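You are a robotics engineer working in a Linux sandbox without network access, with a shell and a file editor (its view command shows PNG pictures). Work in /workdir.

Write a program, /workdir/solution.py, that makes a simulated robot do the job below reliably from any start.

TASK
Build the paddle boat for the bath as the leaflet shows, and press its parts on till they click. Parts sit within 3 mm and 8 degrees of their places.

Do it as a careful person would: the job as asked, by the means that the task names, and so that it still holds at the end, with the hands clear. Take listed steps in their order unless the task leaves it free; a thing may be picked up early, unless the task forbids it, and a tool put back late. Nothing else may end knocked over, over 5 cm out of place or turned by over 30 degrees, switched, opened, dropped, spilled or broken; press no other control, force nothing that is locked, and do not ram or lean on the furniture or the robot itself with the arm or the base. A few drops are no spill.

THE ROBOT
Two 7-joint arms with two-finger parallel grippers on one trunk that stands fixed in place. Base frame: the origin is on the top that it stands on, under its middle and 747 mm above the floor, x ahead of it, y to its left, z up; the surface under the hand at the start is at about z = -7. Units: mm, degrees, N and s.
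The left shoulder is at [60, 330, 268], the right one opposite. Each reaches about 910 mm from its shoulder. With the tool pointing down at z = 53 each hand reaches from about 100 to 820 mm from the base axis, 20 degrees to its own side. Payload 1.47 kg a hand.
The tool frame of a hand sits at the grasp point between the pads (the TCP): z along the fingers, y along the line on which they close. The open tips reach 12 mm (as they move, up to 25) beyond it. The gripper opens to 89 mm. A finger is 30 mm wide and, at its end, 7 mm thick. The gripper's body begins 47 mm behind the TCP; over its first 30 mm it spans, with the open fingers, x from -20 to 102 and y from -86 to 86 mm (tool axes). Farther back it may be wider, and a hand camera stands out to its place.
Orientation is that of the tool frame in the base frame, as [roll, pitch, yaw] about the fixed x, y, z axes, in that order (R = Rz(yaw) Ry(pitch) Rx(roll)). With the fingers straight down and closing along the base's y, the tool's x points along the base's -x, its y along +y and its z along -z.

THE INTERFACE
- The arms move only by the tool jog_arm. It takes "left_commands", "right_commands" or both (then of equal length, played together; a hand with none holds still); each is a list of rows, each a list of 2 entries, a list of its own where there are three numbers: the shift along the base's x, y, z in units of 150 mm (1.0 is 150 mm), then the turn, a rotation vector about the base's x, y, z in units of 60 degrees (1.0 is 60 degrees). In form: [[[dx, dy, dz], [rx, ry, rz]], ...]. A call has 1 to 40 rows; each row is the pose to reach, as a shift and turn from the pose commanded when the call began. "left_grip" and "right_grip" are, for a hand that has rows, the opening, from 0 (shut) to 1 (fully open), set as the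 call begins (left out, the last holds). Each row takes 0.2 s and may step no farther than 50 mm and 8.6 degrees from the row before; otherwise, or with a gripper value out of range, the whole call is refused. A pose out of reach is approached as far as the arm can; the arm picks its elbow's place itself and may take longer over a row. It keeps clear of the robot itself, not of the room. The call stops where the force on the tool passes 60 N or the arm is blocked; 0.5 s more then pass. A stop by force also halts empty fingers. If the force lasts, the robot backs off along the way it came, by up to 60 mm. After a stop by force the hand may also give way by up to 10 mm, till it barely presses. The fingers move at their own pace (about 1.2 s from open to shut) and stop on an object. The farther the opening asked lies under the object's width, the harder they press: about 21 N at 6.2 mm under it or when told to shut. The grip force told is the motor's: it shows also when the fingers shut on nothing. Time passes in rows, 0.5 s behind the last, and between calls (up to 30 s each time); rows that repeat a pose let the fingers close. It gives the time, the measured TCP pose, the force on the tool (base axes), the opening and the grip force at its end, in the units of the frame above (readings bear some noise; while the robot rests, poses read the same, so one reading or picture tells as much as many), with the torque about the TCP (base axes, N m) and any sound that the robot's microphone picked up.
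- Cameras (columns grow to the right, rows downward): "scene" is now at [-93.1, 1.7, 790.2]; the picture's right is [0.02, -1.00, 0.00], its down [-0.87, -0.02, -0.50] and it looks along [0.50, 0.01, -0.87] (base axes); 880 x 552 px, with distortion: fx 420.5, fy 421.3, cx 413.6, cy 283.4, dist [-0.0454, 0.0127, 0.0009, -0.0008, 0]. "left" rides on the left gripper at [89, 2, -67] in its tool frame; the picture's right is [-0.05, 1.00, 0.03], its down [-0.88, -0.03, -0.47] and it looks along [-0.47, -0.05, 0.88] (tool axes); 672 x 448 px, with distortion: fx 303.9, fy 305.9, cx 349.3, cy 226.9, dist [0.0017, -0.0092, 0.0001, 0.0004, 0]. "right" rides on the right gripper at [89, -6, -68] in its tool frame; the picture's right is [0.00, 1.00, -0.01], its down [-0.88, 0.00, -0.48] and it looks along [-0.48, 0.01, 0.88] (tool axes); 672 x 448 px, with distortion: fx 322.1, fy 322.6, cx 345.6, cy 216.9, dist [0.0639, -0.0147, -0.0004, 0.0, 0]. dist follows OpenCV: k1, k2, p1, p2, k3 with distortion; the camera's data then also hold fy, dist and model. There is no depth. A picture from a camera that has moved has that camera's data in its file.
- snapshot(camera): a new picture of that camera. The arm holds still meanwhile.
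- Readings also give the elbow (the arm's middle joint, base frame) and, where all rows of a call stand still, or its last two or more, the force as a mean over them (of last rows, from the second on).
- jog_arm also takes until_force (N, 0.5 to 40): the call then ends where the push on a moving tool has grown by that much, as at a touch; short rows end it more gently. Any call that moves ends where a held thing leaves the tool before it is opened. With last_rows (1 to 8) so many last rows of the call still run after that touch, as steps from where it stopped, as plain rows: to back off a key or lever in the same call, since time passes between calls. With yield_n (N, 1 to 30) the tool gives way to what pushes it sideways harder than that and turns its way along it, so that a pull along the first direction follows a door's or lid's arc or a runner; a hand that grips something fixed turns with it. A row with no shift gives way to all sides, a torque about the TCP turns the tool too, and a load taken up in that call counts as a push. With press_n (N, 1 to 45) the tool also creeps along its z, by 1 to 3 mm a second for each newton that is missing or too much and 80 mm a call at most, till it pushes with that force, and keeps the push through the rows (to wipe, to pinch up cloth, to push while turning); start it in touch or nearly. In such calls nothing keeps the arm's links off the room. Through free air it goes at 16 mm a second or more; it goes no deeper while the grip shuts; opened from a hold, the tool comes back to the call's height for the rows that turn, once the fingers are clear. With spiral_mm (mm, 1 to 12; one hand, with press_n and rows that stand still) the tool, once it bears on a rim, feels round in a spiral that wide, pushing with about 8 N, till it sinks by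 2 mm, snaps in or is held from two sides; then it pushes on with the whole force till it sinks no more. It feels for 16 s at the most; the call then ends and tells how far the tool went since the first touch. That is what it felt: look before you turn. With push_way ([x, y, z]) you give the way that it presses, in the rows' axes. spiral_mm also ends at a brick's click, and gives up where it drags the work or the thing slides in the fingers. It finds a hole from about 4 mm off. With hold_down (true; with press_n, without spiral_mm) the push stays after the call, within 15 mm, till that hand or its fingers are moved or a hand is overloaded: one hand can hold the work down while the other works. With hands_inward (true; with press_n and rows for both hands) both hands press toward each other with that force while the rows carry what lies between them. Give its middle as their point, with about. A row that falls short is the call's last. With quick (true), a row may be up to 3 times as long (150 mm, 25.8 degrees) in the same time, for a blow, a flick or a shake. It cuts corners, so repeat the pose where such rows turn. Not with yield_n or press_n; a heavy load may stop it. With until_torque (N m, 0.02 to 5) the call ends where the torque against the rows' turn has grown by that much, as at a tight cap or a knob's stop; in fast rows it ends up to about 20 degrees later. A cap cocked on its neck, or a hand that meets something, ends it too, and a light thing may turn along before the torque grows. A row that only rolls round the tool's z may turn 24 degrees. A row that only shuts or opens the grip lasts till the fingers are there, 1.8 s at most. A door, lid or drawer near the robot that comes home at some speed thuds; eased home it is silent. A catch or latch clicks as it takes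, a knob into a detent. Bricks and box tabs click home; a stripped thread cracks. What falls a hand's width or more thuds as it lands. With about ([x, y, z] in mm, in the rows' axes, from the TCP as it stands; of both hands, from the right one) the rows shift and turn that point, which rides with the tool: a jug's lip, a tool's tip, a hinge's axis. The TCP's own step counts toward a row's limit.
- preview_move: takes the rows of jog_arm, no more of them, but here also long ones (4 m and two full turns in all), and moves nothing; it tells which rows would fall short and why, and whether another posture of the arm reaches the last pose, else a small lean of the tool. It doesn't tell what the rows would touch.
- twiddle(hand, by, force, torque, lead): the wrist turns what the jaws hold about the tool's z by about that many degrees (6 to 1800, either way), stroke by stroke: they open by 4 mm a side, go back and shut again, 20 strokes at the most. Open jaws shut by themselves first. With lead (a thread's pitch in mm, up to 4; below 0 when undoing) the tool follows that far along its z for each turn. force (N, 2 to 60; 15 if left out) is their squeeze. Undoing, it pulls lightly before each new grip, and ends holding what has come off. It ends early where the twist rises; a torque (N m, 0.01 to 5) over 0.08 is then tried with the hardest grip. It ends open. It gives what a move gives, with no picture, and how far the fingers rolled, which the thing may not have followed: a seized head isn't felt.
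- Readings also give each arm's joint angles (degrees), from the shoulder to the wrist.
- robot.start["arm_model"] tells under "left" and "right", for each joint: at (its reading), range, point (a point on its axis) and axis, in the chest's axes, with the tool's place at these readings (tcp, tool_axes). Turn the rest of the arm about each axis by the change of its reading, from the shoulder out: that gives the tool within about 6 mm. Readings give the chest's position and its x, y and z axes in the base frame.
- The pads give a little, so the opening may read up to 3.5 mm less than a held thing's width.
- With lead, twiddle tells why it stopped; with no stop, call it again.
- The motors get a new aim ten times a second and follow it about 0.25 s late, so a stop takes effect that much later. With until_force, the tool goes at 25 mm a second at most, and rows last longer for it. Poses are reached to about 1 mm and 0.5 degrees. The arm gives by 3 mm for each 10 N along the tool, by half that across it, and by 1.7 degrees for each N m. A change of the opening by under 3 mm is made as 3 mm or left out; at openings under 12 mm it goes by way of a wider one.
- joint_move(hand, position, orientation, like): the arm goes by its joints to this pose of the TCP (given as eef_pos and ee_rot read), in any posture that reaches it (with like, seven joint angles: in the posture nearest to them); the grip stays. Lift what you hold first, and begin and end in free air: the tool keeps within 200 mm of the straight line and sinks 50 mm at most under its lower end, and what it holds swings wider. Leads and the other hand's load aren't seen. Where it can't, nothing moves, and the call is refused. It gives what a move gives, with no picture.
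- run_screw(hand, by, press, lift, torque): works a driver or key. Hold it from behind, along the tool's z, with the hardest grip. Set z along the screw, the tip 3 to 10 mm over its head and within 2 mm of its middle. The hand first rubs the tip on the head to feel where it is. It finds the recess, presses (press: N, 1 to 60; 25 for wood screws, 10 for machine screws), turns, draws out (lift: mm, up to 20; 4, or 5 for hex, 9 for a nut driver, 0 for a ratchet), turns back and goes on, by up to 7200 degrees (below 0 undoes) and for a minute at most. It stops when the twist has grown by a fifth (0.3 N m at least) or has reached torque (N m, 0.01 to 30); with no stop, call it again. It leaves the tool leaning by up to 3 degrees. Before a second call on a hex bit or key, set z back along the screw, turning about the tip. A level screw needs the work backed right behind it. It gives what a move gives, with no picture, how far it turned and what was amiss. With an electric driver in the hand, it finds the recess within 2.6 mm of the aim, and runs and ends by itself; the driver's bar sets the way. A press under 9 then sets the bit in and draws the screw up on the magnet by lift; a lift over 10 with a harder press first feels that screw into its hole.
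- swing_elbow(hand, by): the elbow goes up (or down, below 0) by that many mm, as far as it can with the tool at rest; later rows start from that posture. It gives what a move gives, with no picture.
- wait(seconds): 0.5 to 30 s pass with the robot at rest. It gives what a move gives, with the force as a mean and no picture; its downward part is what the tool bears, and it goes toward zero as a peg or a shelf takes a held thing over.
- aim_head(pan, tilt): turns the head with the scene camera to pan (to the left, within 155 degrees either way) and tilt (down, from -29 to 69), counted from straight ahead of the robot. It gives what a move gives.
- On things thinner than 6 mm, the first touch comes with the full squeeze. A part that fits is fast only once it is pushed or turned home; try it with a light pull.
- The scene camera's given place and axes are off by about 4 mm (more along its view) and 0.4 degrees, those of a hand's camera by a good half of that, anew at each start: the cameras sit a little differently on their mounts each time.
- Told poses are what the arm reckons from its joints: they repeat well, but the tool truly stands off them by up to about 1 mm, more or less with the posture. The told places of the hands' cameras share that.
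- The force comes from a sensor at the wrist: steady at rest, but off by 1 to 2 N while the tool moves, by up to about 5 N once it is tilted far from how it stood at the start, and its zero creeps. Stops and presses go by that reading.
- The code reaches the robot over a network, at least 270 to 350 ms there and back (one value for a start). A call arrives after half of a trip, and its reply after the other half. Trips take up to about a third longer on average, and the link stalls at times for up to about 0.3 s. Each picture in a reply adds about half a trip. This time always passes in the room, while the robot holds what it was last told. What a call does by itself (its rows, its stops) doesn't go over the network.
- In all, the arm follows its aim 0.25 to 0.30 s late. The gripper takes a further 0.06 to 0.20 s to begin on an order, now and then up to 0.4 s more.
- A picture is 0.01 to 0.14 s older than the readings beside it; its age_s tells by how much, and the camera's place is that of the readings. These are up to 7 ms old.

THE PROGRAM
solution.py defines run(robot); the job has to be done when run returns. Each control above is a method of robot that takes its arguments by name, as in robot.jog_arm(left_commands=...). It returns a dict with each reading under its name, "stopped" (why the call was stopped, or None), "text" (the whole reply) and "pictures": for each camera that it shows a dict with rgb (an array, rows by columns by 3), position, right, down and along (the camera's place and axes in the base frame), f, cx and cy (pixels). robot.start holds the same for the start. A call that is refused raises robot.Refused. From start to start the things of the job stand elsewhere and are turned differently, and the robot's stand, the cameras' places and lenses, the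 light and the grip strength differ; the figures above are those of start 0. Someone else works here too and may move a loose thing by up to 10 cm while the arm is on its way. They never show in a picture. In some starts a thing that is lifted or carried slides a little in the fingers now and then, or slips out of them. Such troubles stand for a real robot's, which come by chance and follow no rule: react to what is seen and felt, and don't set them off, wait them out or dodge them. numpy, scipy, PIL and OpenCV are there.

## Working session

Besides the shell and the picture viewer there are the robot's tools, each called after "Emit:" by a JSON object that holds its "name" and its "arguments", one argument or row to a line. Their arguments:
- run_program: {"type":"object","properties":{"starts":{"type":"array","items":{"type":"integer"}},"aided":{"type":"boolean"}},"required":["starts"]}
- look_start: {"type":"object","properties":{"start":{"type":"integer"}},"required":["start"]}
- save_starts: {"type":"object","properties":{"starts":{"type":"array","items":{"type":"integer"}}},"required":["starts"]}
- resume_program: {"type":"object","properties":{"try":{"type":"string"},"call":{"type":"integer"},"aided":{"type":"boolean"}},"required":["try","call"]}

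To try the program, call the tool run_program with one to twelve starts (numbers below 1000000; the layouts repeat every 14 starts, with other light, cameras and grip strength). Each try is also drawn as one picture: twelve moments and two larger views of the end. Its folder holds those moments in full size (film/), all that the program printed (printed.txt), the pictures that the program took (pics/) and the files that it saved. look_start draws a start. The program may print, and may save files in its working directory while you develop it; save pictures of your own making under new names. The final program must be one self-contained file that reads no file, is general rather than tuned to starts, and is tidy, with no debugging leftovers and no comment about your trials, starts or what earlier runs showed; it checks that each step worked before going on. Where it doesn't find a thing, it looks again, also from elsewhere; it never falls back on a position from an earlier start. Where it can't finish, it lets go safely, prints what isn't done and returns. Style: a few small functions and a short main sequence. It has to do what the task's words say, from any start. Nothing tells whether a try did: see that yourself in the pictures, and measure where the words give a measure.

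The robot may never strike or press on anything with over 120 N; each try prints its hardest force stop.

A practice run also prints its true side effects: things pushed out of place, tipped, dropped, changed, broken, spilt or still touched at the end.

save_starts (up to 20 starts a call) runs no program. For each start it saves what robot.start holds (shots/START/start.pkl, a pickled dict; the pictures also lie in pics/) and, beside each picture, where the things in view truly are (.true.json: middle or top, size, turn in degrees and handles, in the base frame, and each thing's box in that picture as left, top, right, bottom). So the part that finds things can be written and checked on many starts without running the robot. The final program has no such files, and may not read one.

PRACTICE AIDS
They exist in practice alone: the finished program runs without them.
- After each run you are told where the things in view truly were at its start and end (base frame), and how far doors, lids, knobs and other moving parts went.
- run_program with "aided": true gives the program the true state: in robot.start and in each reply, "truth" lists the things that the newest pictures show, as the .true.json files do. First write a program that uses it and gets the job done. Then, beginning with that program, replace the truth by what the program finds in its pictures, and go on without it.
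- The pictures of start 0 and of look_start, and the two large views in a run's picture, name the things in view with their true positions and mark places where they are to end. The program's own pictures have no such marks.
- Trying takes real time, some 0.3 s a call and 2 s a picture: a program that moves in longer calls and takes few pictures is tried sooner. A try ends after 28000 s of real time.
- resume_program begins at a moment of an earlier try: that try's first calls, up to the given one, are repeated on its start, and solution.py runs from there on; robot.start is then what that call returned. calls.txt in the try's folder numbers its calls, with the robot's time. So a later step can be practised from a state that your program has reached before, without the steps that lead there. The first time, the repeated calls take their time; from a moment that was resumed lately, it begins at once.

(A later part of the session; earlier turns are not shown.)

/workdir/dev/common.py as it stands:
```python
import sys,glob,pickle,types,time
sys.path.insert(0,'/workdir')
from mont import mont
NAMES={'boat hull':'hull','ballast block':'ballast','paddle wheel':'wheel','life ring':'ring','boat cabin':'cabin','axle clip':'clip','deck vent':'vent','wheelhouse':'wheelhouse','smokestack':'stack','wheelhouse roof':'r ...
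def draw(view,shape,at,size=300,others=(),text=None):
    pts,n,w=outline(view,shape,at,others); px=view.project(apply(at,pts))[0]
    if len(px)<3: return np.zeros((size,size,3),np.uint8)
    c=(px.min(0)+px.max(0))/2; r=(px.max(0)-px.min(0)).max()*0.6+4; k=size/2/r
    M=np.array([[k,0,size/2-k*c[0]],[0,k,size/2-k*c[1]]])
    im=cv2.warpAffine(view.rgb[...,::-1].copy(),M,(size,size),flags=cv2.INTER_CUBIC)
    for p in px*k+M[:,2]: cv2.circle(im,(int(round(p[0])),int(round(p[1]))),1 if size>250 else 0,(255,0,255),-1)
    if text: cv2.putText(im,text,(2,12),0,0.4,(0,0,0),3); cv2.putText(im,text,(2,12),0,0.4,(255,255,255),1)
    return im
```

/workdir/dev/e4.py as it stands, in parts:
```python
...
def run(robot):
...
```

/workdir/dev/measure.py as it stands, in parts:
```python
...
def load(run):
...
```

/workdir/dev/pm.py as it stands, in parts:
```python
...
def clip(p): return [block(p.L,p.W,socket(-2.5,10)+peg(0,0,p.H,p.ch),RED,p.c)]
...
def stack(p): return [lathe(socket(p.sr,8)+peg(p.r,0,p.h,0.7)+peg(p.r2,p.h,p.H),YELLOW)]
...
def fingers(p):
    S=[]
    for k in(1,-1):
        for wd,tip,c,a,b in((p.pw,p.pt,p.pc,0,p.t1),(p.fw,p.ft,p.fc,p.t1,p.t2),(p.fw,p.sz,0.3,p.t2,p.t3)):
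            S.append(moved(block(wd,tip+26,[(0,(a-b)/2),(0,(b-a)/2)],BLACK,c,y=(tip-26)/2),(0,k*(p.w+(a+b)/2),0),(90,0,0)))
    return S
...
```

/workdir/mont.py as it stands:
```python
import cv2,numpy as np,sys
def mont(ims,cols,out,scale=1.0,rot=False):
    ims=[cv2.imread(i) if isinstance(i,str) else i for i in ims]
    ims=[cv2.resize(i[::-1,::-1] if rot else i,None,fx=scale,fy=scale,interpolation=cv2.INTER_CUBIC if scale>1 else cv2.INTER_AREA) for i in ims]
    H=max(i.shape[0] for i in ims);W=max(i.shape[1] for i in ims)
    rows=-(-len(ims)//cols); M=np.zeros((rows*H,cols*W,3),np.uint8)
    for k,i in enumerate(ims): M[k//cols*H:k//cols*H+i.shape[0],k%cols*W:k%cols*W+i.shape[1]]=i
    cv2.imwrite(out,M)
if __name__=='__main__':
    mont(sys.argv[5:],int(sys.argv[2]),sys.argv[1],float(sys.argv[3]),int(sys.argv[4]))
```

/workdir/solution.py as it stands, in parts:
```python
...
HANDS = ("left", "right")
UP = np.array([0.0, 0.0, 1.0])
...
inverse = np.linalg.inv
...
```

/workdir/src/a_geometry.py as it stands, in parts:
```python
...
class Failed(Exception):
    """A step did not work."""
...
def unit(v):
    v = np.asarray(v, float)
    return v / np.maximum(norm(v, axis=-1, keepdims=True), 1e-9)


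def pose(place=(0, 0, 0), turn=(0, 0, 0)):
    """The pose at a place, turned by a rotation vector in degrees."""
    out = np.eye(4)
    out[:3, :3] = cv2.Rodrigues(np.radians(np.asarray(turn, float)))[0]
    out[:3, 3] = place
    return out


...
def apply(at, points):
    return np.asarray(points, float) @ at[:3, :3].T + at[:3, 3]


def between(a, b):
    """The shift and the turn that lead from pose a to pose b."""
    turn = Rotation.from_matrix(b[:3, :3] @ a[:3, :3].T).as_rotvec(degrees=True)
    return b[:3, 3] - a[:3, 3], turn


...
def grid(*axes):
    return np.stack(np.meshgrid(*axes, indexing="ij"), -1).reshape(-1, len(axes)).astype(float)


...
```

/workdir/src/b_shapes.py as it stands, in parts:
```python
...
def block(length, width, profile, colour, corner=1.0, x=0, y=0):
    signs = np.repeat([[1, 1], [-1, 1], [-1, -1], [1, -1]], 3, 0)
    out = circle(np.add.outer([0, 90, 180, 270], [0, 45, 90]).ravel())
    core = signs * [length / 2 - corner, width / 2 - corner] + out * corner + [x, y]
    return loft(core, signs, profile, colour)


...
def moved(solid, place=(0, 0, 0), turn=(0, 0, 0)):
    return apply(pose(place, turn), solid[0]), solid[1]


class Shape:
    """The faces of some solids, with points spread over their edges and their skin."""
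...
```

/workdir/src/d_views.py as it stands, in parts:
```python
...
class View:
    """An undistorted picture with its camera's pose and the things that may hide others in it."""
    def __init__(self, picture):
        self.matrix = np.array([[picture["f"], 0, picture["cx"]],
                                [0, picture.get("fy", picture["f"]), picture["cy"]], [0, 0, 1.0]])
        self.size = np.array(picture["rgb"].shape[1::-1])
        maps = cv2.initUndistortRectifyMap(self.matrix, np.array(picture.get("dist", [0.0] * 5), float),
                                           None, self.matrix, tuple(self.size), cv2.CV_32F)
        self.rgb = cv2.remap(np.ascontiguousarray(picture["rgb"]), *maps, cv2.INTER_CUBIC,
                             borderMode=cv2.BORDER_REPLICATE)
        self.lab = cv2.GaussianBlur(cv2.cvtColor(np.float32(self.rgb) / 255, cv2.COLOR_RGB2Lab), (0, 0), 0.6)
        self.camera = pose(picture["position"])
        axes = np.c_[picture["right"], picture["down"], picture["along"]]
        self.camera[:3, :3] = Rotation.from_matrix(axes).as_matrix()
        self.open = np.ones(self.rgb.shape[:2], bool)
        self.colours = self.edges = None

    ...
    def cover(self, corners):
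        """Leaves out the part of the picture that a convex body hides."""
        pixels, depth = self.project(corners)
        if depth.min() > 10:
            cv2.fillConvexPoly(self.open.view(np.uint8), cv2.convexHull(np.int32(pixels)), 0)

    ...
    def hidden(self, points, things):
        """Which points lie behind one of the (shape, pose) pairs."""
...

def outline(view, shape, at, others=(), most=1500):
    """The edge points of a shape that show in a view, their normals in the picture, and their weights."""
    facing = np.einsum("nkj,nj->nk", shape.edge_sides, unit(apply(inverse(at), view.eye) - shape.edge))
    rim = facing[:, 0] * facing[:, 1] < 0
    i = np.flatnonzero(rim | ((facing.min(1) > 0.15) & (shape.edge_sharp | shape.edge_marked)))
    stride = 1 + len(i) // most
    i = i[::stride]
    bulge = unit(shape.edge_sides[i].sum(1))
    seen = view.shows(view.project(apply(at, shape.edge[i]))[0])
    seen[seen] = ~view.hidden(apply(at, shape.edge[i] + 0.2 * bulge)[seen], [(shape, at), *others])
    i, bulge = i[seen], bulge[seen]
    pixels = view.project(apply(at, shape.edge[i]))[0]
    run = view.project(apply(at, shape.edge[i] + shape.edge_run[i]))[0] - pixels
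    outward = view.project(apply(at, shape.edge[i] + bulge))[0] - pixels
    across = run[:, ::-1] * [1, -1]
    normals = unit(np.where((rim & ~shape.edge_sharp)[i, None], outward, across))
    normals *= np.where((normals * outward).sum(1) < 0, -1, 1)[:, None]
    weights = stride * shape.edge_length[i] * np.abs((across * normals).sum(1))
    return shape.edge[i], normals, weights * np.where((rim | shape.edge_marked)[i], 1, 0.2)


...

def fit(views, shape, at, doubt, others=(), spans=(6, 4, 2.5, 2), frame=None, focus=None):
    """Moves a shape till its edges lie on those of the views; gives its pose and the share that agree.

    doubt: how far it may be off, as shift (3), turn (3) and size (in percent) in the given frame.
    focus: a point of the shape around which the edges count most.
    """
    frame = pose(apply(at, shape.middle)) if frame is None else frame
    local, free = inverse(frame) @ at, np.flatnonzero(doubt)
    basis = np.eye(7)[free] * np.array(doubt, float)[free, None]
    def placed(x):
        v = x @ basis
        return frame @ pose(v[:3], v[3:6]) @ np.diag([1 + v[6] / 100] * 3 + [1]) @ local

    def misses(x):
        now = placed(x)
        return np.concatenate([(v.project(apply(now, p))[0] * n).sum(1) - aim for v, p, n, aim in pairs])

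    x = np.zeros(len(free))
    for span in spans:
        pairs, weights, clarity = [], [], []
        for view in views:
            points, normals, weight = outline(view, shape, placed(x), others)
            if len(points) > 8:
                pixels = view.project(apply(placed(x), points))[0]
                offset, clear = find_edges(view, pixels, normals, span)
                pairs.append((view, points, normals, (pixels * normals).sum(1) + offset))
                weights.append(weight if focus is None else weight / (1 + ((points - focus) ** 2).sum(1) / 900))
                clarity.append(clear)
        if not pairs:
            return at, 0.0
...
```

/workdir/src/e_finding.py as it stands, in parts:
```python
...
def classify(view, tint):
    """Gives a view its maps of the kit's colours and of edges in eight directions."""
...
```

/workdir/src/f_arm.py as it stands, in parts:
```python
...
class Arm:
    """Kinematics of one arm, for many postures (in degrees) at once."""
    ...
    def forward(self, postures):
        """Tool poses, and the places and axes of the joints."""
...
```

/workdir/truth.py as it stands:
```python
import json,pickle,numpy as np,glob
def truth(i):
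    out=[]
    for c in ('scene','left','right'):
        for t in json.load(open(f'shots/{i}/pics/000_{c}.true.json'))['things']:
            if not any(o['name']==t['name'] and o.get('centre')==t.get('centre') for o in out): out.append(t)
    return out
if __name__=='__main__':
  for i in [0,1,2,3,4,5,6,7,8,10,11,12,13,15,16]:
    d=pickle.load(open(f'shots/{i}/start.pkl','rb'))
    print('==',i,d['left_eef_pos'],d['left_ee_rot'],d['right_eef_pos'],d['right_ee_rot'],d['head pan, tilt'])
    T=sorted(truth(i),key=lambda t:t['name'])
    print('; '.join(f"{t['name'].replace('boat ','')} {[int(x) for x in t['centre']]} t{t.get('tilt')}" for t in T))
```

View /workdir/v/b.png

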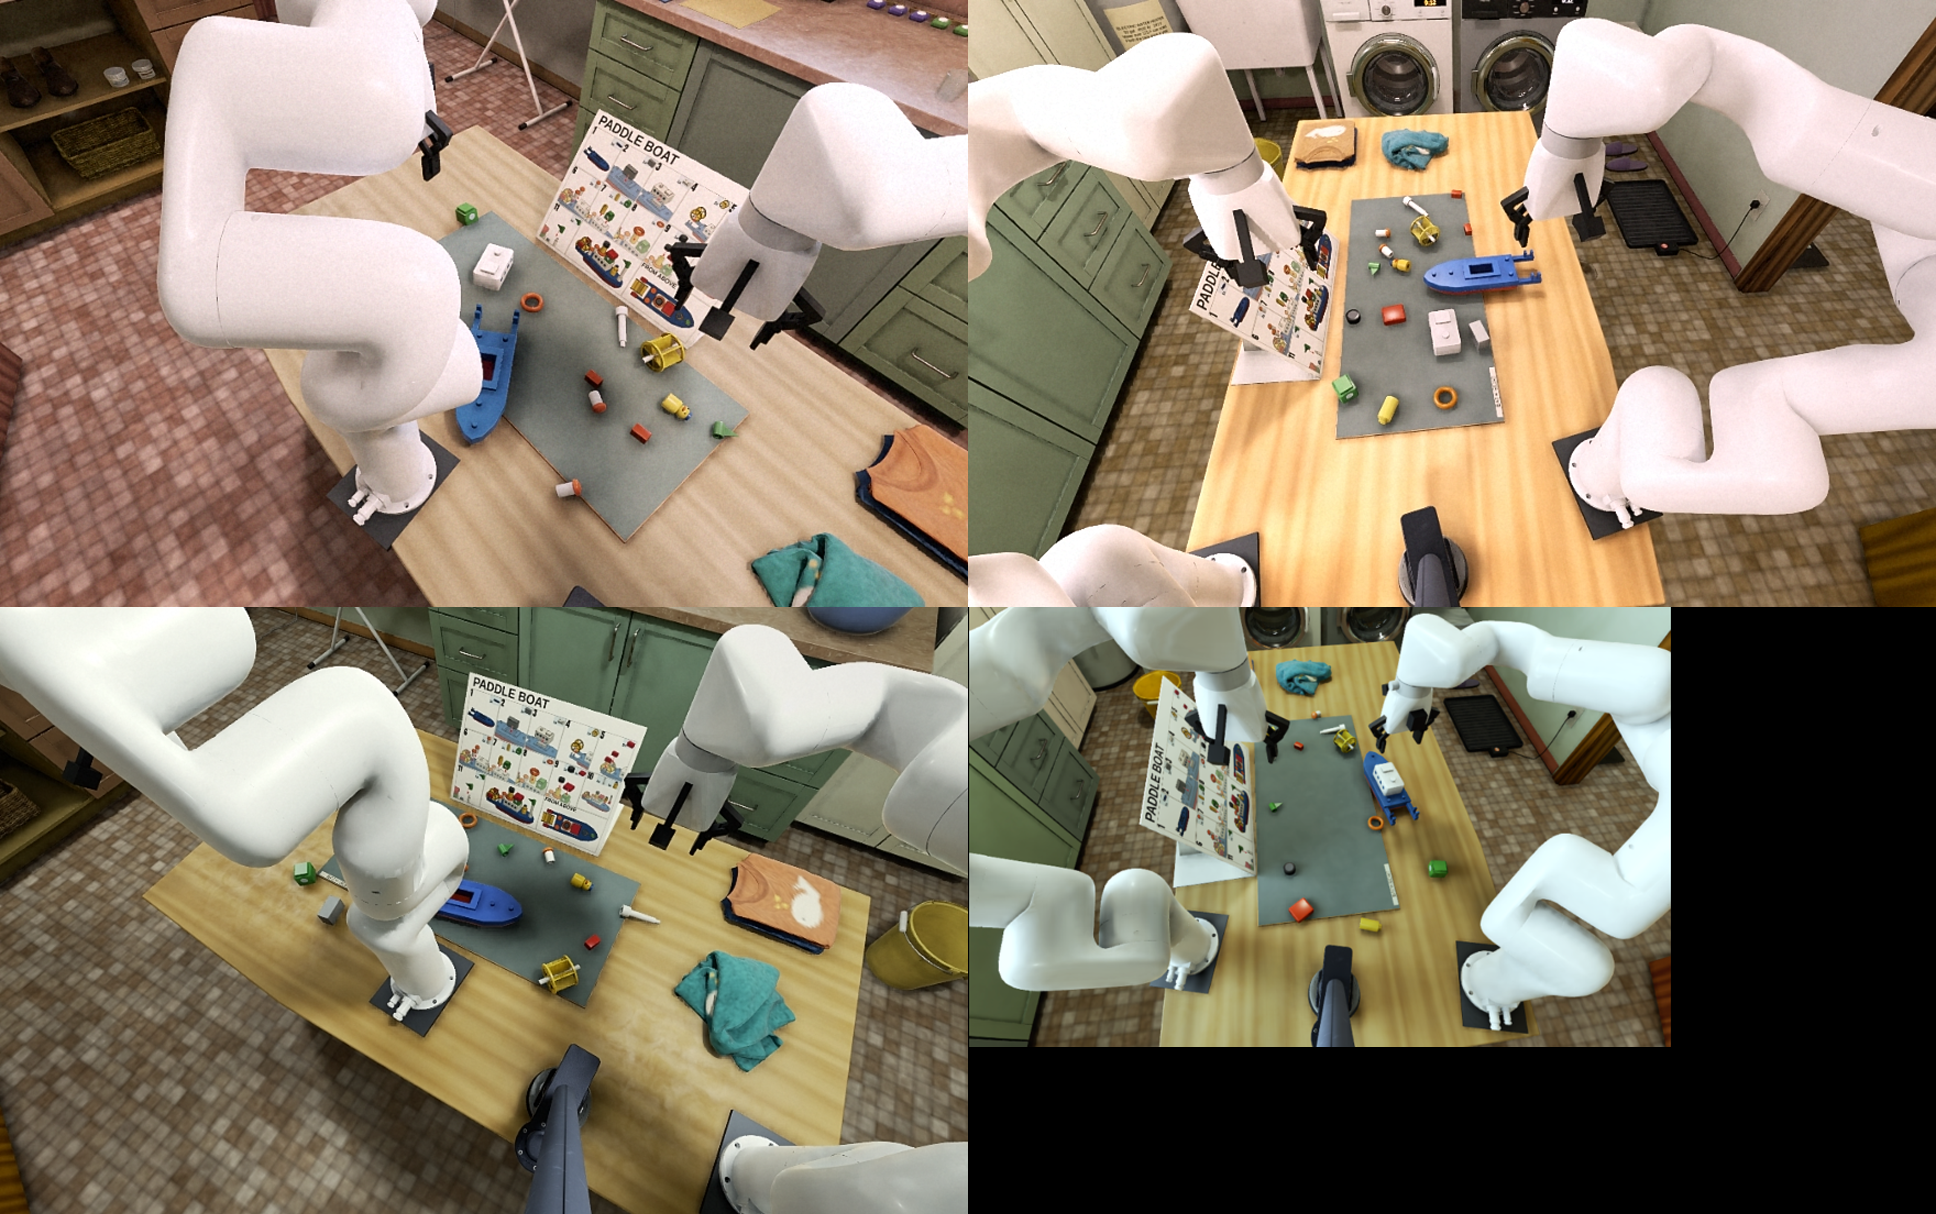

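```bash
cd /workdir && cat dev/t4.py; sed -n 1,200p runs/007_start12/printed.txt | cut -c1-260 | grep -v '^\(left_\|chest\|head\)' | head -70
```

```text
exec(open('/workdir/dev/measure.py').read())
from scipy.optimize import least_squares
A=load('005_start8')[:9]; B=load('008_start2')[:20]
sets=[[A,pose([550,-261,0.3],[0,0,81]),270/252.3],[B,pose([530,-60,5],[0,0,1]),236.3/252.3]]
d,sh,shift=shapefit('hull',sets,iters=(8,6,4,3,2,2),sig=1.5,fixed=('W',),camsig=1)
print(shift.T)
for s in sets: print(between(np.eye(4),s[1]))
S=lambda s:np.diag([s,s,s,1])
ims=[draw(A[k],sh,pose(shift[k])@sets[0][1]@S(sets[0][2]),950)[150:800] for k in(1,5)]+[draw(B[k],sh,pose(shift[9+k])@sets[1][1]@S(sets[1][2]),950)[150:800] for k in(2,16)]
mont(ims,2,'/workdir/v/a.png')
# bundle: mounts, focal
for h in HANDS:
  pairs=[]
  for k,v in enumerate(B):
    if v.h!=h: continue
    at=pose(shift[9+k])@sets[1][1]@S(sets[1][2]); p,n,w=outline(v,sh,at); px=v.project(apply(at,p))[0]; o,c=find_edges(v,px,n,2); pairs.append((v,p,n,(px*n).sum(1)+o,np.sqrt(w*c)))
  for pri in([1e3]*9,[.1]*6+[1e3]*3,[.1]*7+[1e3]*2,[.1]*9):
    def res(x):
        out=[]
        for v,p,n,aim,w in pairs:
            v.camera=v.tool@pose(x[:3])@v.mount@pose(turn=x[3:6]); px=v.project(apply(sets[1][1]@pose(x[9:12],x[12:15])@S(sets[1][2]*(1+x[15]/100)),p))[0]
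            px=(px-v.matrix[:2,2])*(1+x[6]/100)+v.matrix[:2,2]+x[7:9]; out.append(((px*n).sum(1)-aim)*w)
        return np.r_[np.concatenate(out),x[:9]*pri]
    r=least_squares(res,np.zeros(16),loss='soft_l1'); print(h,r.x,np.sqrt(np.mean(r.fun**2)).round(3))
t: 3.5
right_eef_pos: [400.1, -199.7, 199.3]
right_ee_rot: [-179.9, 0.2, 30.0]
right_wrist_force: [0.1, 0.0, 0.0]
right_ft_torque: [0.0, 0.01, 0.0]
right_gripper_width: 88.8
right_grip_force: 0.1
right_joint angles: [22.8, -18.3, -1.8, 140.4, -0.6, 58.1, -8.5]
right_elbow: [21.9, -348.0, 563.2]
{'stopped': None, 'text': 'right hand would fall short: row 2, 3 (row 2: the arm is stretched; short by 252.0 mm and 0.0 degrees; no clear posture reaches the last pose from here)', 'right hand would fall short': 'row 2, 3 (row 2: the arm is stretched; short b
{'stopped': None, 'text': 'every row is in reach', 'every row is in reach': '', 'truth': [{'name': 'boat hull', 'centre': [509.0, 50.0, 28.0], 'size': [260.0, 83.0, 48.0], 'yaw': 25.0, 'tilt': 0, 'foot_top_z': [4.0, 51.0]}, {'name': 'ballast block', 'centre': 
go right [ 342. -157.  127.] err [ 0.2 -0.2  0.4] 0.2 None [17.2, -18.6, 14.6, 153.2, 6.4, 45.2, 61.6] t 7.2 []
go right [ 342.  -157.    43.8] err [-0.7 -0.1 -0. ] 0.0 None [15.5, -3.7, 16.6, 157.3, 2.2, 26.5, 65.1] t 9.2 []
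shut | 10.9 [341.6, -157.2, 44.2] F [-0.1, 0.0, 0.1] w 25.2 27.5 None {}
go right [ 342. -157.  127.] err [0.  0.  0.3] 0.0 None [16.8, -18.6, 15.1, 153.2, 6.6, 45.2, 61.4] t 12.5 []
go right [509.  50. 134.] err [0.9 0.1 0. ] 0.4 None [23.1, 29.2, 20.6, 95.3, -11.7, 57.3, 22.6] t 15.9 []
go right [509.   50.  102.4] err [-0.9  0.  -0.4] 0.1 None [23.5, 31.5, 19.9, 97.4, -12.7, 53.1, 23.4] t 17.3 []
seat z 65.2538500540125
touch | 20.3 [508.3, 50.2, 72.8] F [0.5, 0.3, 0.5] w 25.2 28.0 stopped in row 8 (right hand): the force on the tool changed by as much as was asked; the commanded pose now lies on the row's line, as far along as the tool got {}
open | 22.5 [508.2, 50.1, 72.7] F [-0.1, 0.0, -0.1] w 45.6 0.0 None {}
go right [509.  50. 134.] err [-0.3 -0.3 -0.7] 0.0 None [23.3, 29.1, 20.3, 95.6, -11.5, 57.2, 22.5] t 23.8 []
[('boat hull', [509.0, 51.0, 28.0], 25.0, 0, [4.0, 51.0]), ('ballast block', [508.0, 50.0, 38.0], 26.0, 0, [22.0, 54.0])]
go right [406. 159. 134.] err [0.7 0.4 0.7] 0.2 None [12.7, 44.8, 57.2, 89.8, -39.8, 67.6, 92.1] t 27.2 []
go right [406.  159.   45.1] err [-0.9 -0.5 -0.5] 0.2 None [14.8, 51.9, 51.9, 93.2, -46.5, 58.6, 95.5] t 29.2 []
shut | 31.6 [405.3, 158.4, 45.0] F [-0.2, 0.0, 0.3] w 54.3 27.6 None {}
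go right [406. 159. 134.] err [0.  0.  0.8] 0.0 None [12.0, 45.3, 58.4, 90.0, -40.7, 68.0, 92.4] t 33.1 []
go right [509.  50. 134.] err [-0.3  0.4 -0.8] 0.2 None [-7.1, 47.8, 64.6, 92.6, -45.7, 69.7, 42.5] t 35.7 []
go right [509.   50.   96.6] err [0.6 0.2 0.2] 0.1 None [-5.9, 50.0, 61.5, 94.2, -47.8, 65.7, 43.6] t 37.1 []
seat z 80.12160144304691
touch | 39.5 [509.5, 50.3, 83.6] F [0.0, 0.6, 0.4] w 54.3 27.4 stopped in row 5 (right hand): the force on the tool changed by as much as was asked; the commanded pose now lies on the row's line, as far along as the tool got {}
press 5 | 41.2 [510.2, 50.8, 83.5] F [-0.9, -1.2, 5.2] w 54.3 27.0 None {}
press 10 | 43.0 [510.2, 50.8, 83.5] F [-1.2, -1.6, 9.6] w 54.3 27.4 None {}
press 15 | 44.7 [510.6, 51.3, 83.4] F [-2.1, -3.0, 14.4] w 54.3 27.8 None {}
press 25 | 46.5 [511.7, 53.0, 83.4] F [-3.9, -5.1, 25.2] w 54.9 27.3 None {}
press 35 | 48.2 [512.2, 54.2, 83.1] F [-5.3, -6.8, 34.5] w 54.9 28.0 None {}
press 45 | 50.0 [513.5, 55.9, 80.8] F [-5.6, -7.0, 42.7] w 54.9 27.6 None {'heard': 'snap'}
open | 52.9 [513.9, 55.9, 80.7] F [-0.1, 0.2, 0.1] w 74.5 0.0 None {}
go right [509.  50. 134.] err [ -4.4  -6.1 -27.8] 1.6 None [-7.6, 48.0, 62.4, 96.2, -46.3, 65.5, 43.2] t 54.4 []
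[('boat hull', [514.0, 56.0, 28.0], 25.0, 0, [4.0, 51.0]), ('boat cabin', [514.0, 56.0, 62.0], 25.0, 0, [41.0, 82.0])]
go right [416.9 -30.5 134. ] err [-0.3 -0.1 -1.1] 0.4 None [-35.3, 34.0, 82.4, 123.4, -40.7, 59.1, 44.6] t 56.6 []
go right [416.9 -30.5  81.4] err [0.3 0.9 0.9] 0.2 None [-28.2, 36.6, 72.6, 124.9, -45.8, 53.2, 47.4] t 58.0 []
fork | 59.5 [417.3, -30.2, 80.3] F [0.0, 0.0, 0.1] w 0.0 23.1 None {}
fork | 61.0 [417.3, -30.3, 78.3] F [0.1, 0.0, -0.1] w 0.0 22.4 None {}
fork | 62.6 [417.4, -30.0, 76.3] F [0.0, 0.0, 0.2] w 0.0 22.5 None {}
fork | 64.1 [417.7, -29.7, 76.2] F [-0.8, -1.2, 4.4] w 0.0 22.7 None {}
fork | 65.6 [417.6, -29.1, 74.3] F [-0.2, 0.4, 3.7] w 0.0 22.5 None {}
fork | 67.2 [416.8, -29.5, 73.1] F [-2.2, -1.7, 6.4] w 0.0 22.2 None {}
fork | 68.7 [417.1, -30.2, 70.0] F [-1.6, -0.8, 4.3] w 0.0 23.0 None {}
fork | 70.3 [416.8, -29.8, 68.3] F [-1.1, -1.0, 4.0] w 0.0 22.3 None {}
go right [416.9 -30.5 134. ] err [ 0.8 -0.9 -1.7] 0.1 None [-34.9, 33.1, 81.6, 123.4, -39.8, 58.5, 43.8] t 72.6 []
go right [454.8  24.7 154. ] err [-0.1  0.9  0.1] 0.1 None [-17.4, 38.3, 71.9, 106.8, -40.5, 66.0, 44.3] t 74.1 []
go right [509.  50. 154.] err [-0.8  0.1 -0.5] 0.3 None [-6.9, 46.1, 65.2, 91.0, -43.6, 72.0, 41.1] t 75.4 []
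go right [509.   50.   72.4] err [ 0.  -0.9 -0.1] 0.1 None [-5.1, 51.9, 59.7, 94.8, -49.6, 63.8, 44.2] t 77.4 []
shut | 79.9 [509.6, 49.6, 73.3] F [0.7, 0.3, 2.8] w 55.2 27.4 None {}
go right [509.  50. 144.] err [-0.1 -0.5 -1.1] 0.0 None [-6.3, 46.0, 63.5, 91.9, -43.4, 70.2, 41.0] t 82.5 []
hang | 84.0 [508.8, 49.4, 143.0] F [-0.2, 0.1, -2.6] w 55.2 27.3 None {}
go right [ 549. -100.  144.] err [-0.3 -0.4 -0.1] 0.1 None [-32.5, 40.8, 70.6, 105.3, -42.5, 65.8, 28.2] t 86.4 []
down | 90.8 [550.0, -98.2, 72.6] F [-0.1, 0.3, -0.9] w 55.2 27.2 stopped in row 9 (right hand): the force on the tool changed by as much as was asked; the commanded pose now lies on the row's line, as far along as the tool got {}
open | 92.5 [549.2, -99.8, 72.4] F [-0.1, 0.1, 0.1] w 88.8 0.1 None {}
go right [ 549. -100.  204.] err [-0.3  0.2  0.6] 0.1 None [-34.6, 36.4, 75.2, 101.0, -37.4, 72.1, 25.1] t 94.4 []
```

```bash
cd /workdir && cat >> src/f_arm.py <<'E'

    def balls(self, postures):
        """Balls (x, y, z, radius) that cover the links: the column's four first, then outward."""
        _, points, axes = self.forward(postures)
        shoulder, _, upper, elbow, wrist, _, flange = points.transpose(1, 0, 2)
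        forearm = axes[:, 4] * ((wrist - elbow) * axes[:, 4]).sum(1, keepdims=True)
        knob = flange - axes[:, 6] * ((flange - wrist) * axes[:, 6]).sum(1, keepdims=True)
        balls = [(shoulder - k * UP, 64) for k in (240, 160, 80, 0)]
        balls += [(shoulder + k * axes[:, 1], 62) for k in (-55, 55)]
        balls += [(shoulder + k * (upper - shoulder), 70) for k in (0.3, 0.55, 0.8)]
        balls += [(elbow + k * axes[:, 3], 60) for k in (-50, 50)]
        balls += [(wrist - k * forearm, 56) for k in (0.8, 0.6, 0.4, 0.2)]
        balls += [(wrist, 68), (knob, 52), ((knob + flange) / 2, 50), (flange, 48)]
        return np.stack([np.c_[at, np.full(len(at), radius)] for at, radius in balls], 1)

    def strain(self, postures):
        """A cost that grows toward the joints' limits, a stretched or folded elbow and a straight wrist."""
        slack = np.minimum(postures - self.low, self.high - postures)
        elbow, wrist = postures[:, 3], postures[:, 5]
        return (20 * np.exp(-np.maximum(slack, 0) / 6).sum(1) + 0.02 * np.maximum(50 - elbow, 0) ** 2
                + 0.03 * np.abs(postures[:, [2, 4]]).sum(1) + 4 * np.exp(-(wrist / 10) ** 2))


def fingertip(width):
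    """How far the fingers reach beyond the TCP at some opening."""
    return np.sqrt(55 ** 2 - (width / 2 - 9) ** 2) - 30


def hand_boxes(width, opening):
    """Boxes (lower and upper corners) round the half y > 0 of a hand whose jaws move between two widths."""
    inner, outer, tip = width / 2, opening / 2, fingertip(min(max(18, width), opening))
    return np.array([[(-15.5, inner, tip - 18), (15.5, outer + 7.5, tip)],
                     [(-15.5, inner, tip - 36), (15.5, outer + 11, tip - 18)],
                     [(-15.5, inner, tip - 50), (15.5, outer + 22, tip - 36)],
                     [(-18, inner, -77), (18, outer + 42, tip - 50)],
                     [(-22, 0, -77), (22, 52, -47)],
                     [(-43, 0, -160), (43, 57, -77)],
                     [(0, 0, -112), (117, 30, -50)]])


def box_corners(boxes):
    """The corners of some boxes and of their mirror images."""
    corners = boxes[:, :1] + grid([0, 1], [0, 1], [0, 1]) * (boxes[:, 1:] - boxes[:, :1])
    return np.r_[corners, corners * [1, -1, 1]]


def finger_plate(width, tip, corner, near, far):
    plate = block(width, tip + 40, [(0, -abs(far - near) / 2), (0, abs(far - near) / 2)], BLACK, corner, y=tip / 2 - 20)
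    return moved(plate, (0, (near + far) / 2, 0), (90, 0, 0))


FULL_OPENING = 88.8
OPEN_FINGERS = Shape([finger_plate(width, tip, corner, side * near, side * far) for side in (-1, 1)
                      for width, tip, corner, near, far in
                      ((29, 12.3, 2.4, 44.4, 46.1), (30.7, 13, 2.2, 46.1, 51.6), (30.7, -3.9, 0.3, 51.6, 52.3))])
E
cat > src/g_hand.py <<'E'


# ---------------------------------------------------------------- the robot

class Hand:
    """One arm with its gripper and camera. The readings are shared with the other hand."""

    def __init__(self, robot, name, readings):
        self.robot, self.name, self.readings = robot, name, readings
        chest = pose(readings["chest position"])
        chest[:3, :3] = np.transpose(readings["chest axes"])
        self.arm = Arm(readings["arm_model"][name], chest)
        self.told_mount = self.mount = inverse(self.tool) @ View(readings["pictures"][name]).camera
        self.mount_errors, self.tint = [], BOARD_TINT
        self.other = self.held = self.grasp = None

    def read(self, what):
        return np.array(self.readings[f"{self.name}_{what}"], float)

    @property
    def tool(self):
        return pose(self.read("eef_pos"), Rotation.from_euler("xyz", self.read("ee_rot"), True).as_rotvec(True))

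    @property
    def posture(self):
        return self.read("joint angles")

    @property
    def width(self):
        return float(self.read("gripper_width"))

    def jog(self, shift=(0, 0, 0), turn=(0, 0, 0), step=25, opening=None, **options):
        """A straight move from the commanded pose, by so many mm a row."""
        count = int(np.clip(np.ceil(max(norm(shift) / step, norm(turn) / 6)), 1, 40))
        whole = np.array([np.divide(shift, 150), np.divide(turn, 60)])
        options[f"{self.name}_commands"] = [(whole * (k + 1) / count).tolist() for k in range(count)]
        if opening is not None:
            options[f"{self.name}_grip"] = float(np.clip(opening / FULL_OPENING, 0, 1))
        reply = self.robot.jog_arm(**options)
        self.readings.update(reply)
        return reply

    def glide(self, target, **options):
        return self.jog(*between(self.tool, target), **options)

    def swing(self, posture):
        """A move by the joints."""
        tool = self.arm.forward(posture)[0][0]
        angles = Rotation.from_matrix(tool[:3, :3]).as_euler("xyz", True)
        reply = self.robot.joint_move(hand=self.name, position=tool[:3, 3].tolist(),
                                      orientation=angles.tolist(), like=posture.tolist())
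        self.readings.update(reply)
        if reply["stopped"]:
            raise Failed(reply["stopped"])

    def picture(self):
        """A view from the hand's camera, with the robot left out of it."""
        view = View(self.robot.snapshot(camera=self.name)["pictures"][self.name])
        view.hand, view.tool = self, view.camera @ inverse(self.told_mount)
        if self.width > FULL_OPENING - 0.5 and len(self.mount_errors) < 9:
            self.calibrate(view)
        view.camera = view.tool @ self.mount
        for hand, tool in ((self, view.tool), (self.other, self.other.tool)):
            for corners in box_corners(hand_boxes(hand.width, hand.width)[:3 if hand is self else None] + [[-1], [1]]):
                view.cover(apply(tool, corners))
            for ball in hand.arm.balls(hand.posture)[0, :9 if hand is self else None]:
                view.cover(ball[:3] + ball[3] * unit(grid(*[[-1, 0, 1]] * 3)))
        classify(view, self.tint)
        return view

    def calibrate(self, view):
        """Learns where the camera really sits from where it shows the open fingers."""
        view.cover(apply(view.tool, grid([-18, 18], [-70, 70], [-42, -24])))
        at, share = fit([view], OPEN_FINGERS, view.tool, (4, 4, 4, 0, 0, 0, 0), spans=(16, 12, 8, 5, 3, 2), creases=0)
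        view.open[:] = True
        if share > 0.75:
            self.mount_errors.append(apply(inverse(view.tool), at[:3, 3]) - [1.1, 0, -2.0])
            self.mount = pose(-np.median(self.mount_errors, 0)) @ self.told_mount
E
python3 - <<'E'
p='/workdir/src/d_views.py'; s=open(p).read()
s=s.replace('others=(), most=1500):','others=(), most=1500, creases=0.2):').replace('[i], 1, 0.2)','[i], 1, creases)')
s=s.replace('frame=None, focus=None):','frame=None, focus=None, creases=0.2):').replace('outline(view, shape, placed(x), others)','outline(view, shape, placed(x), others, creases=creases)')
s=s.replace('self.colours = self.edges = None','self.colours = self.edges = self.hand = self.tool = None')
open(p,'w').write(s)
E
cat > dev/all.py <<'E'
import glob,os
os.environ.setdefault('OMP_NUM_THREADS','1'); os.environ.setdefault('OPENBLAS_NUM_THREADS','1')
for f in sorted(glob.glob('/workdir/src/*.py'))+['/workdir/dev/common.py']: exec(compile(open(f).read(),f,'exec'))
from truth import truth
np.set_printoptions(suppress=True,precision=2,linewidth=200)
IDS=sorted(int(d) for d in os.listdir('/workdir/shots') if os.path.exists(f'/workdir/shots/{d}/start.pkl'))
E
cat > dev/t9.py <<'E'
exec(open('/workdir/dev/all.py').read())
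ims=[]
for run in('005_start8','008_start2'):
    s0=pickle.load(open(f"/workdir/shots/{run.split('start')[1]}/start.pkl",'rb')); R=types.SimpleNamespace(); rd=dict(s0); H={h:Hand(R,h,rd) for h in HANDS}; H['left'].other=H['right']; H['right'].other=H['left']
    for k,l in enumerate(pickle.load(open(f'/workdir/runs/{run}/snaps.pkl','rb'))[:30]):
        rd.update(l[2]); R.snapshot=lambda camera:l[1]; t=time.time(); v=H[l[0]].picture()
        if run=='008_start2' and k in(1,8,9,10,11,14): ims.append((v.rgb*(0.6+0.4*v.open[...,None])+np.array([80,0,0])*~v.open[...,None]).astype(np.uint8)[...,::-1])
    for h in H.values(): print(run,h.name,time.time()-t,(np.array(h.mount_errors).reshape(-1,3)+[1.1,0,-2]).T)
mont(ims,3,'v/a.png',0.9)
E
python3 dev/t9.py
```

```text
005_start8 left 0.09430813789367676 []
005_start8 right 0.09441328048706055 []
008_start2 left 0.09239315986633301 []
008_start2 right 0.09247565269470215 []
```

View /workdir/v/a.png

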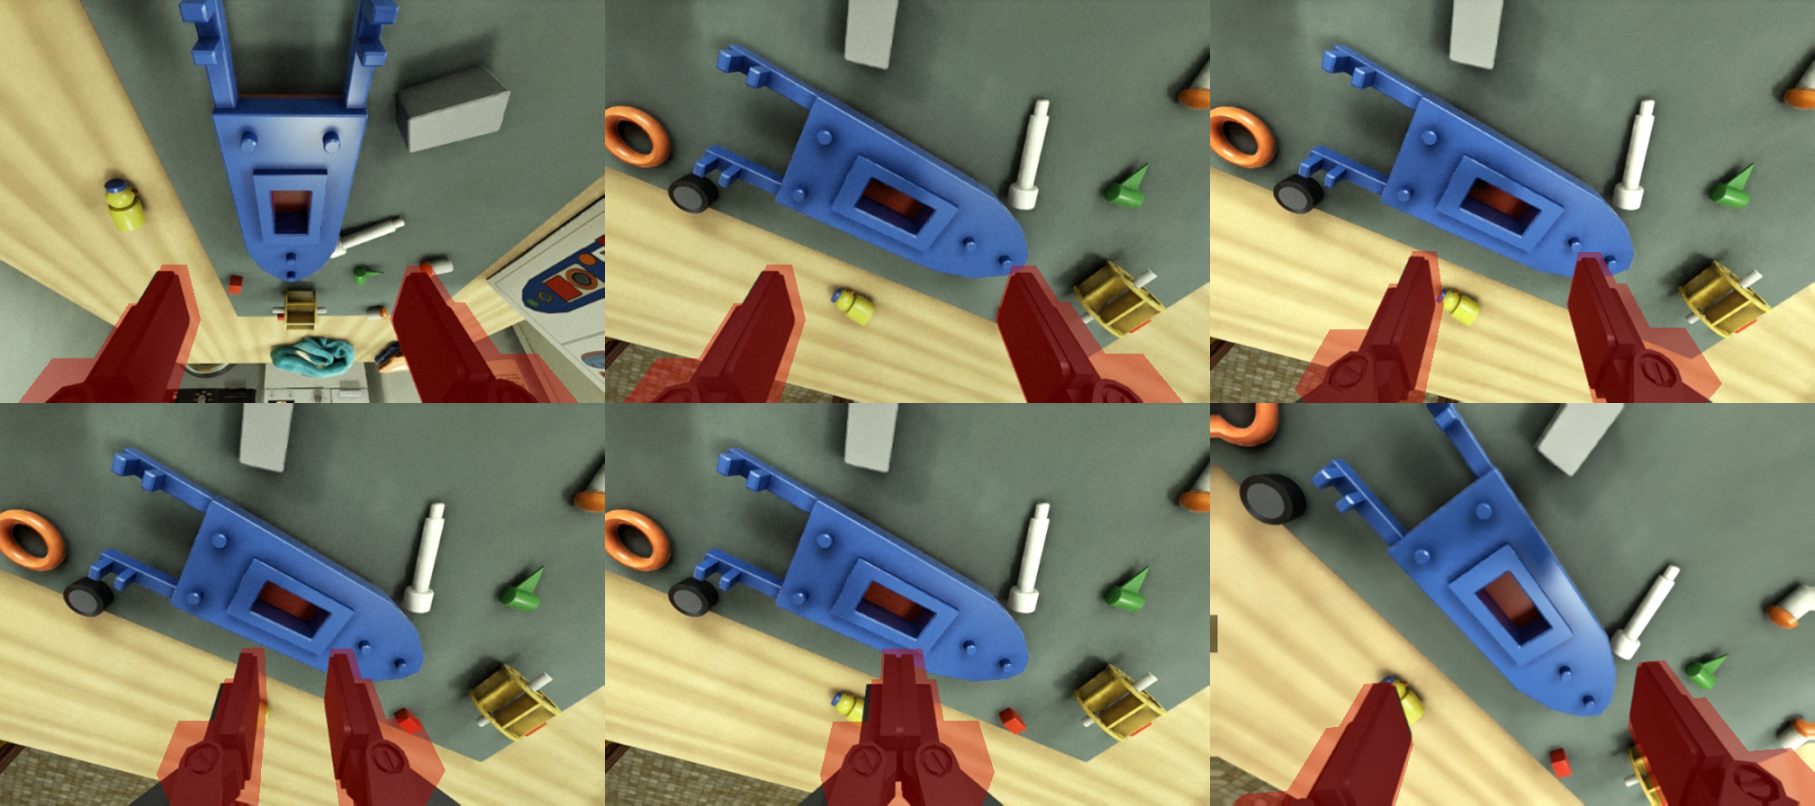

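```bash
cd /workdir && cat > dev/t9.py <<'E'
exec(open('/workdir/dev/all.py').read())
ims=[]
_fit=fit
def fit(V,sh,at,*a,**k):
    r=_fit(V,sh,at,*a,**k); print(round(r[1],2),apply(inverse(at),r[0][:3,3]),end=' | ')
    if len(ims)<20: ims.append(draw(V[0],sh,r[0],900)[280:620])
    return r
for run in('005_start8','008_start2'):
    s0=pickle.load(open(f"/workdir/shots/{run.split('start')[1]}/start.pkl",'rb')); R=types.SimpleNamespace(); rd=dict(s0); H={h:Hand(R,h,rd) for h in HANDS}; H['left'].other=H['right']; H['right'].other=H['left']
    for k,l in enumerate(pickle.load(open(f'/workdir/runs/{run}/snaps.pkl','rb'))[:20:2]):
        rd.update(l[2]); R.snapshot=lambda camera:l[1]; t=time.time(); v=H[l[0]].picture()
    print()
mont(ims[::5],2,'v/a.png',0.9)
E
python3 dev/t9.py
```

```text
0.5 [ 1.37  0.62 -0.42] | 0.52 [ 1.28  0.55 -0.25] | 0.48 [ 1.35  0.64 -0.39] | 0.55 [ 1.31  0.58 -0.18] | 0.5 [ 1.27  0.56 -0.25] | 0.46 [ 1.36  0.6  -0.27] | 0.53 [ 1.2   0.5  -0.12] | 0.49 [ 1.08  0.45 -0.09] | 0.53 [ 1.29  0.54 -0.21] | 0.46 [ 1.4   0.64 -0.41] | 
0.51 [ 1.98 -2.39 -2.52] | 0.46 [ 1.97 -2.39 -2.6 ] | 0.48 [ 1.57 -2.09 -1.94] | 0.52 [ 2.37 -2.73 -3.25] | 0.56 [ 2.09 -2.21 -2.33] | 0.57 [ 2.05 -2.28 -2.39] | 0.52 [0.15 0.68 2.64] | 0.57 [-0.35  0.21  3.62] | 0.46 [-0.61  0.13  3.84] | 
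```

View /workdir/v/a.png

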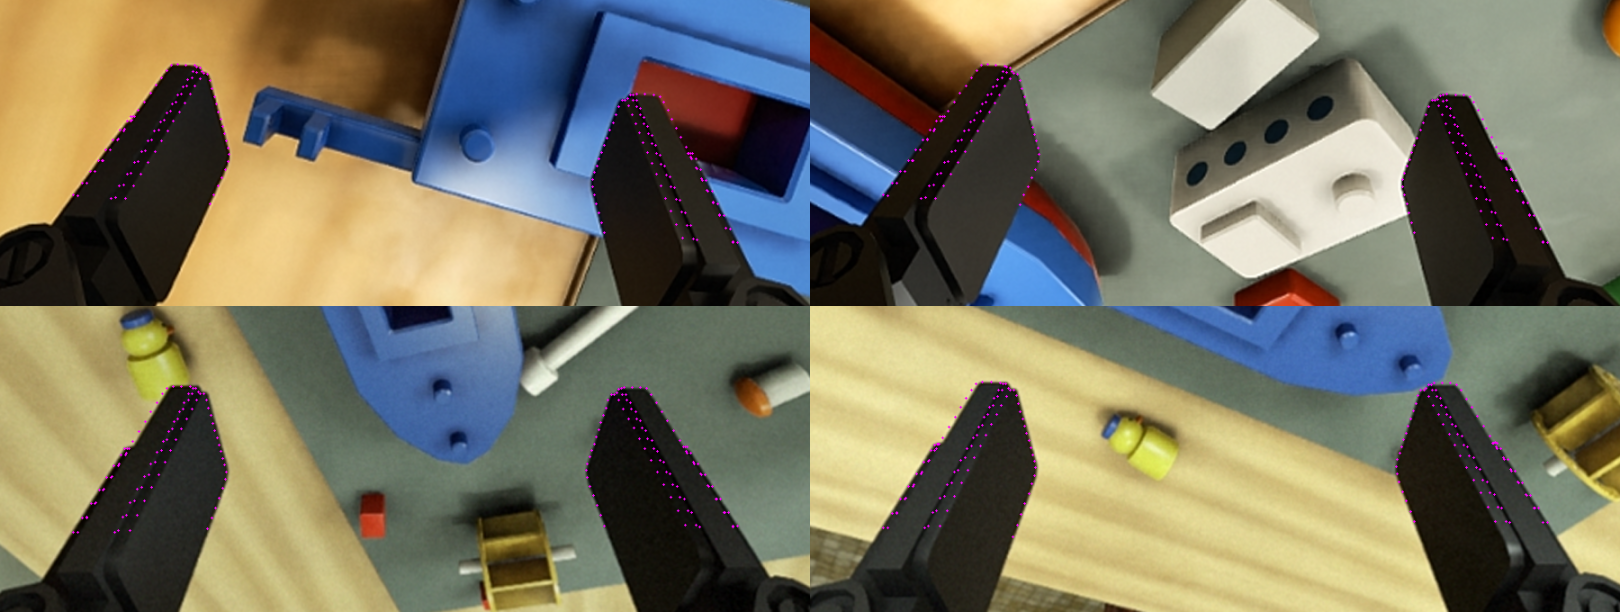

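```bash
cd /workdir && python3 - <<'E'
p='/workdir/src/d_views.py'; s=open(p).read()
s=s.replace('most=1500, creases=0.2):','most=1500, silhouette=False):').replace('[i], 1, creases)','[i], 1, 0.2)')
s=s.replace('focus=None, creases=0.2):','focus=None, silhouette=False):').replace('creases=creases','silhouette=silhouette')
s=s.replace('''    seen[seen] = ~view.hidden(apply(at, shape.edge[i] + 0.2 * bulge)[seen], [(shape, at), *others])
''','''    probes = apply(at, shape.edge[i] + 0.2 * bulge)[seen]
    seen[seen] = ~view.hidden(probes + silhouette * (probes - view.eye), [(shape, at), *others])
''')
open(p,'w').write(s)
p='/workdir/src/g_hand.py'; s=open(p).read()
s=s.replace('''(4, 4, 4, 0, 0, 0, 0), spans=(16, 12, 8, 5, 3, 2), creases=0)''','''(4, 4, 4, 0, 0, 0, 0),
                        spans=(16, 12, 8, 5, 3, 2), silhouette=True)''')
open(p,'w').write(s)
E
python3 dev/t9.py; grep -n "finger" dev/t3.py | head
```

```text
0.81 [ 1.03  0.41 -0.09] | 0.81 [ 1.03  0.4  -0.08] | 0.8 [ 1.    0.42 -0.07] | 0.8 [ 1.05  0.43 -0.02] | 0.81 [ 1.    0.41 -0.07] | 0.77 [ 1.04  0.41 -0.07] | 0.81 [ 1.02  0.41 -0.03] | 0.8 [ 1.02  0.43 -0.06] | 0.8 [ 1.04  0.43 -0.12] | 
0.78 [ 1.55 -2.08 -2.  ] | 0.72 [ 1.53 -2.06 -1.98] | 0.76 [ 1.55 -2.09 -1.94] | 0.74 [ 1.57 -2.11 -2.02] | 0.77 [ 1.58 -2.07 -2.  ] | 0.78 [ 1.61 -2.08 -2.04] | 0.74 [-0.64  0.07  3.77] | 0.79 [-0.61  0.11  3.73] | 0.74 [-0.66  0.1   3.85] | 
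11:f,d=PM['fingers']; d.update(pw=29.0, pt=12.3, pc=2.4, t1=1.7, fw=30.7, ft=13.0, fc=2.2, t2=7.2, t3=7.9, sz=-3.9)
26:    if E: print('   fingers shift',np.median(E,0),np.std(E,0),len(E),len(L))
```

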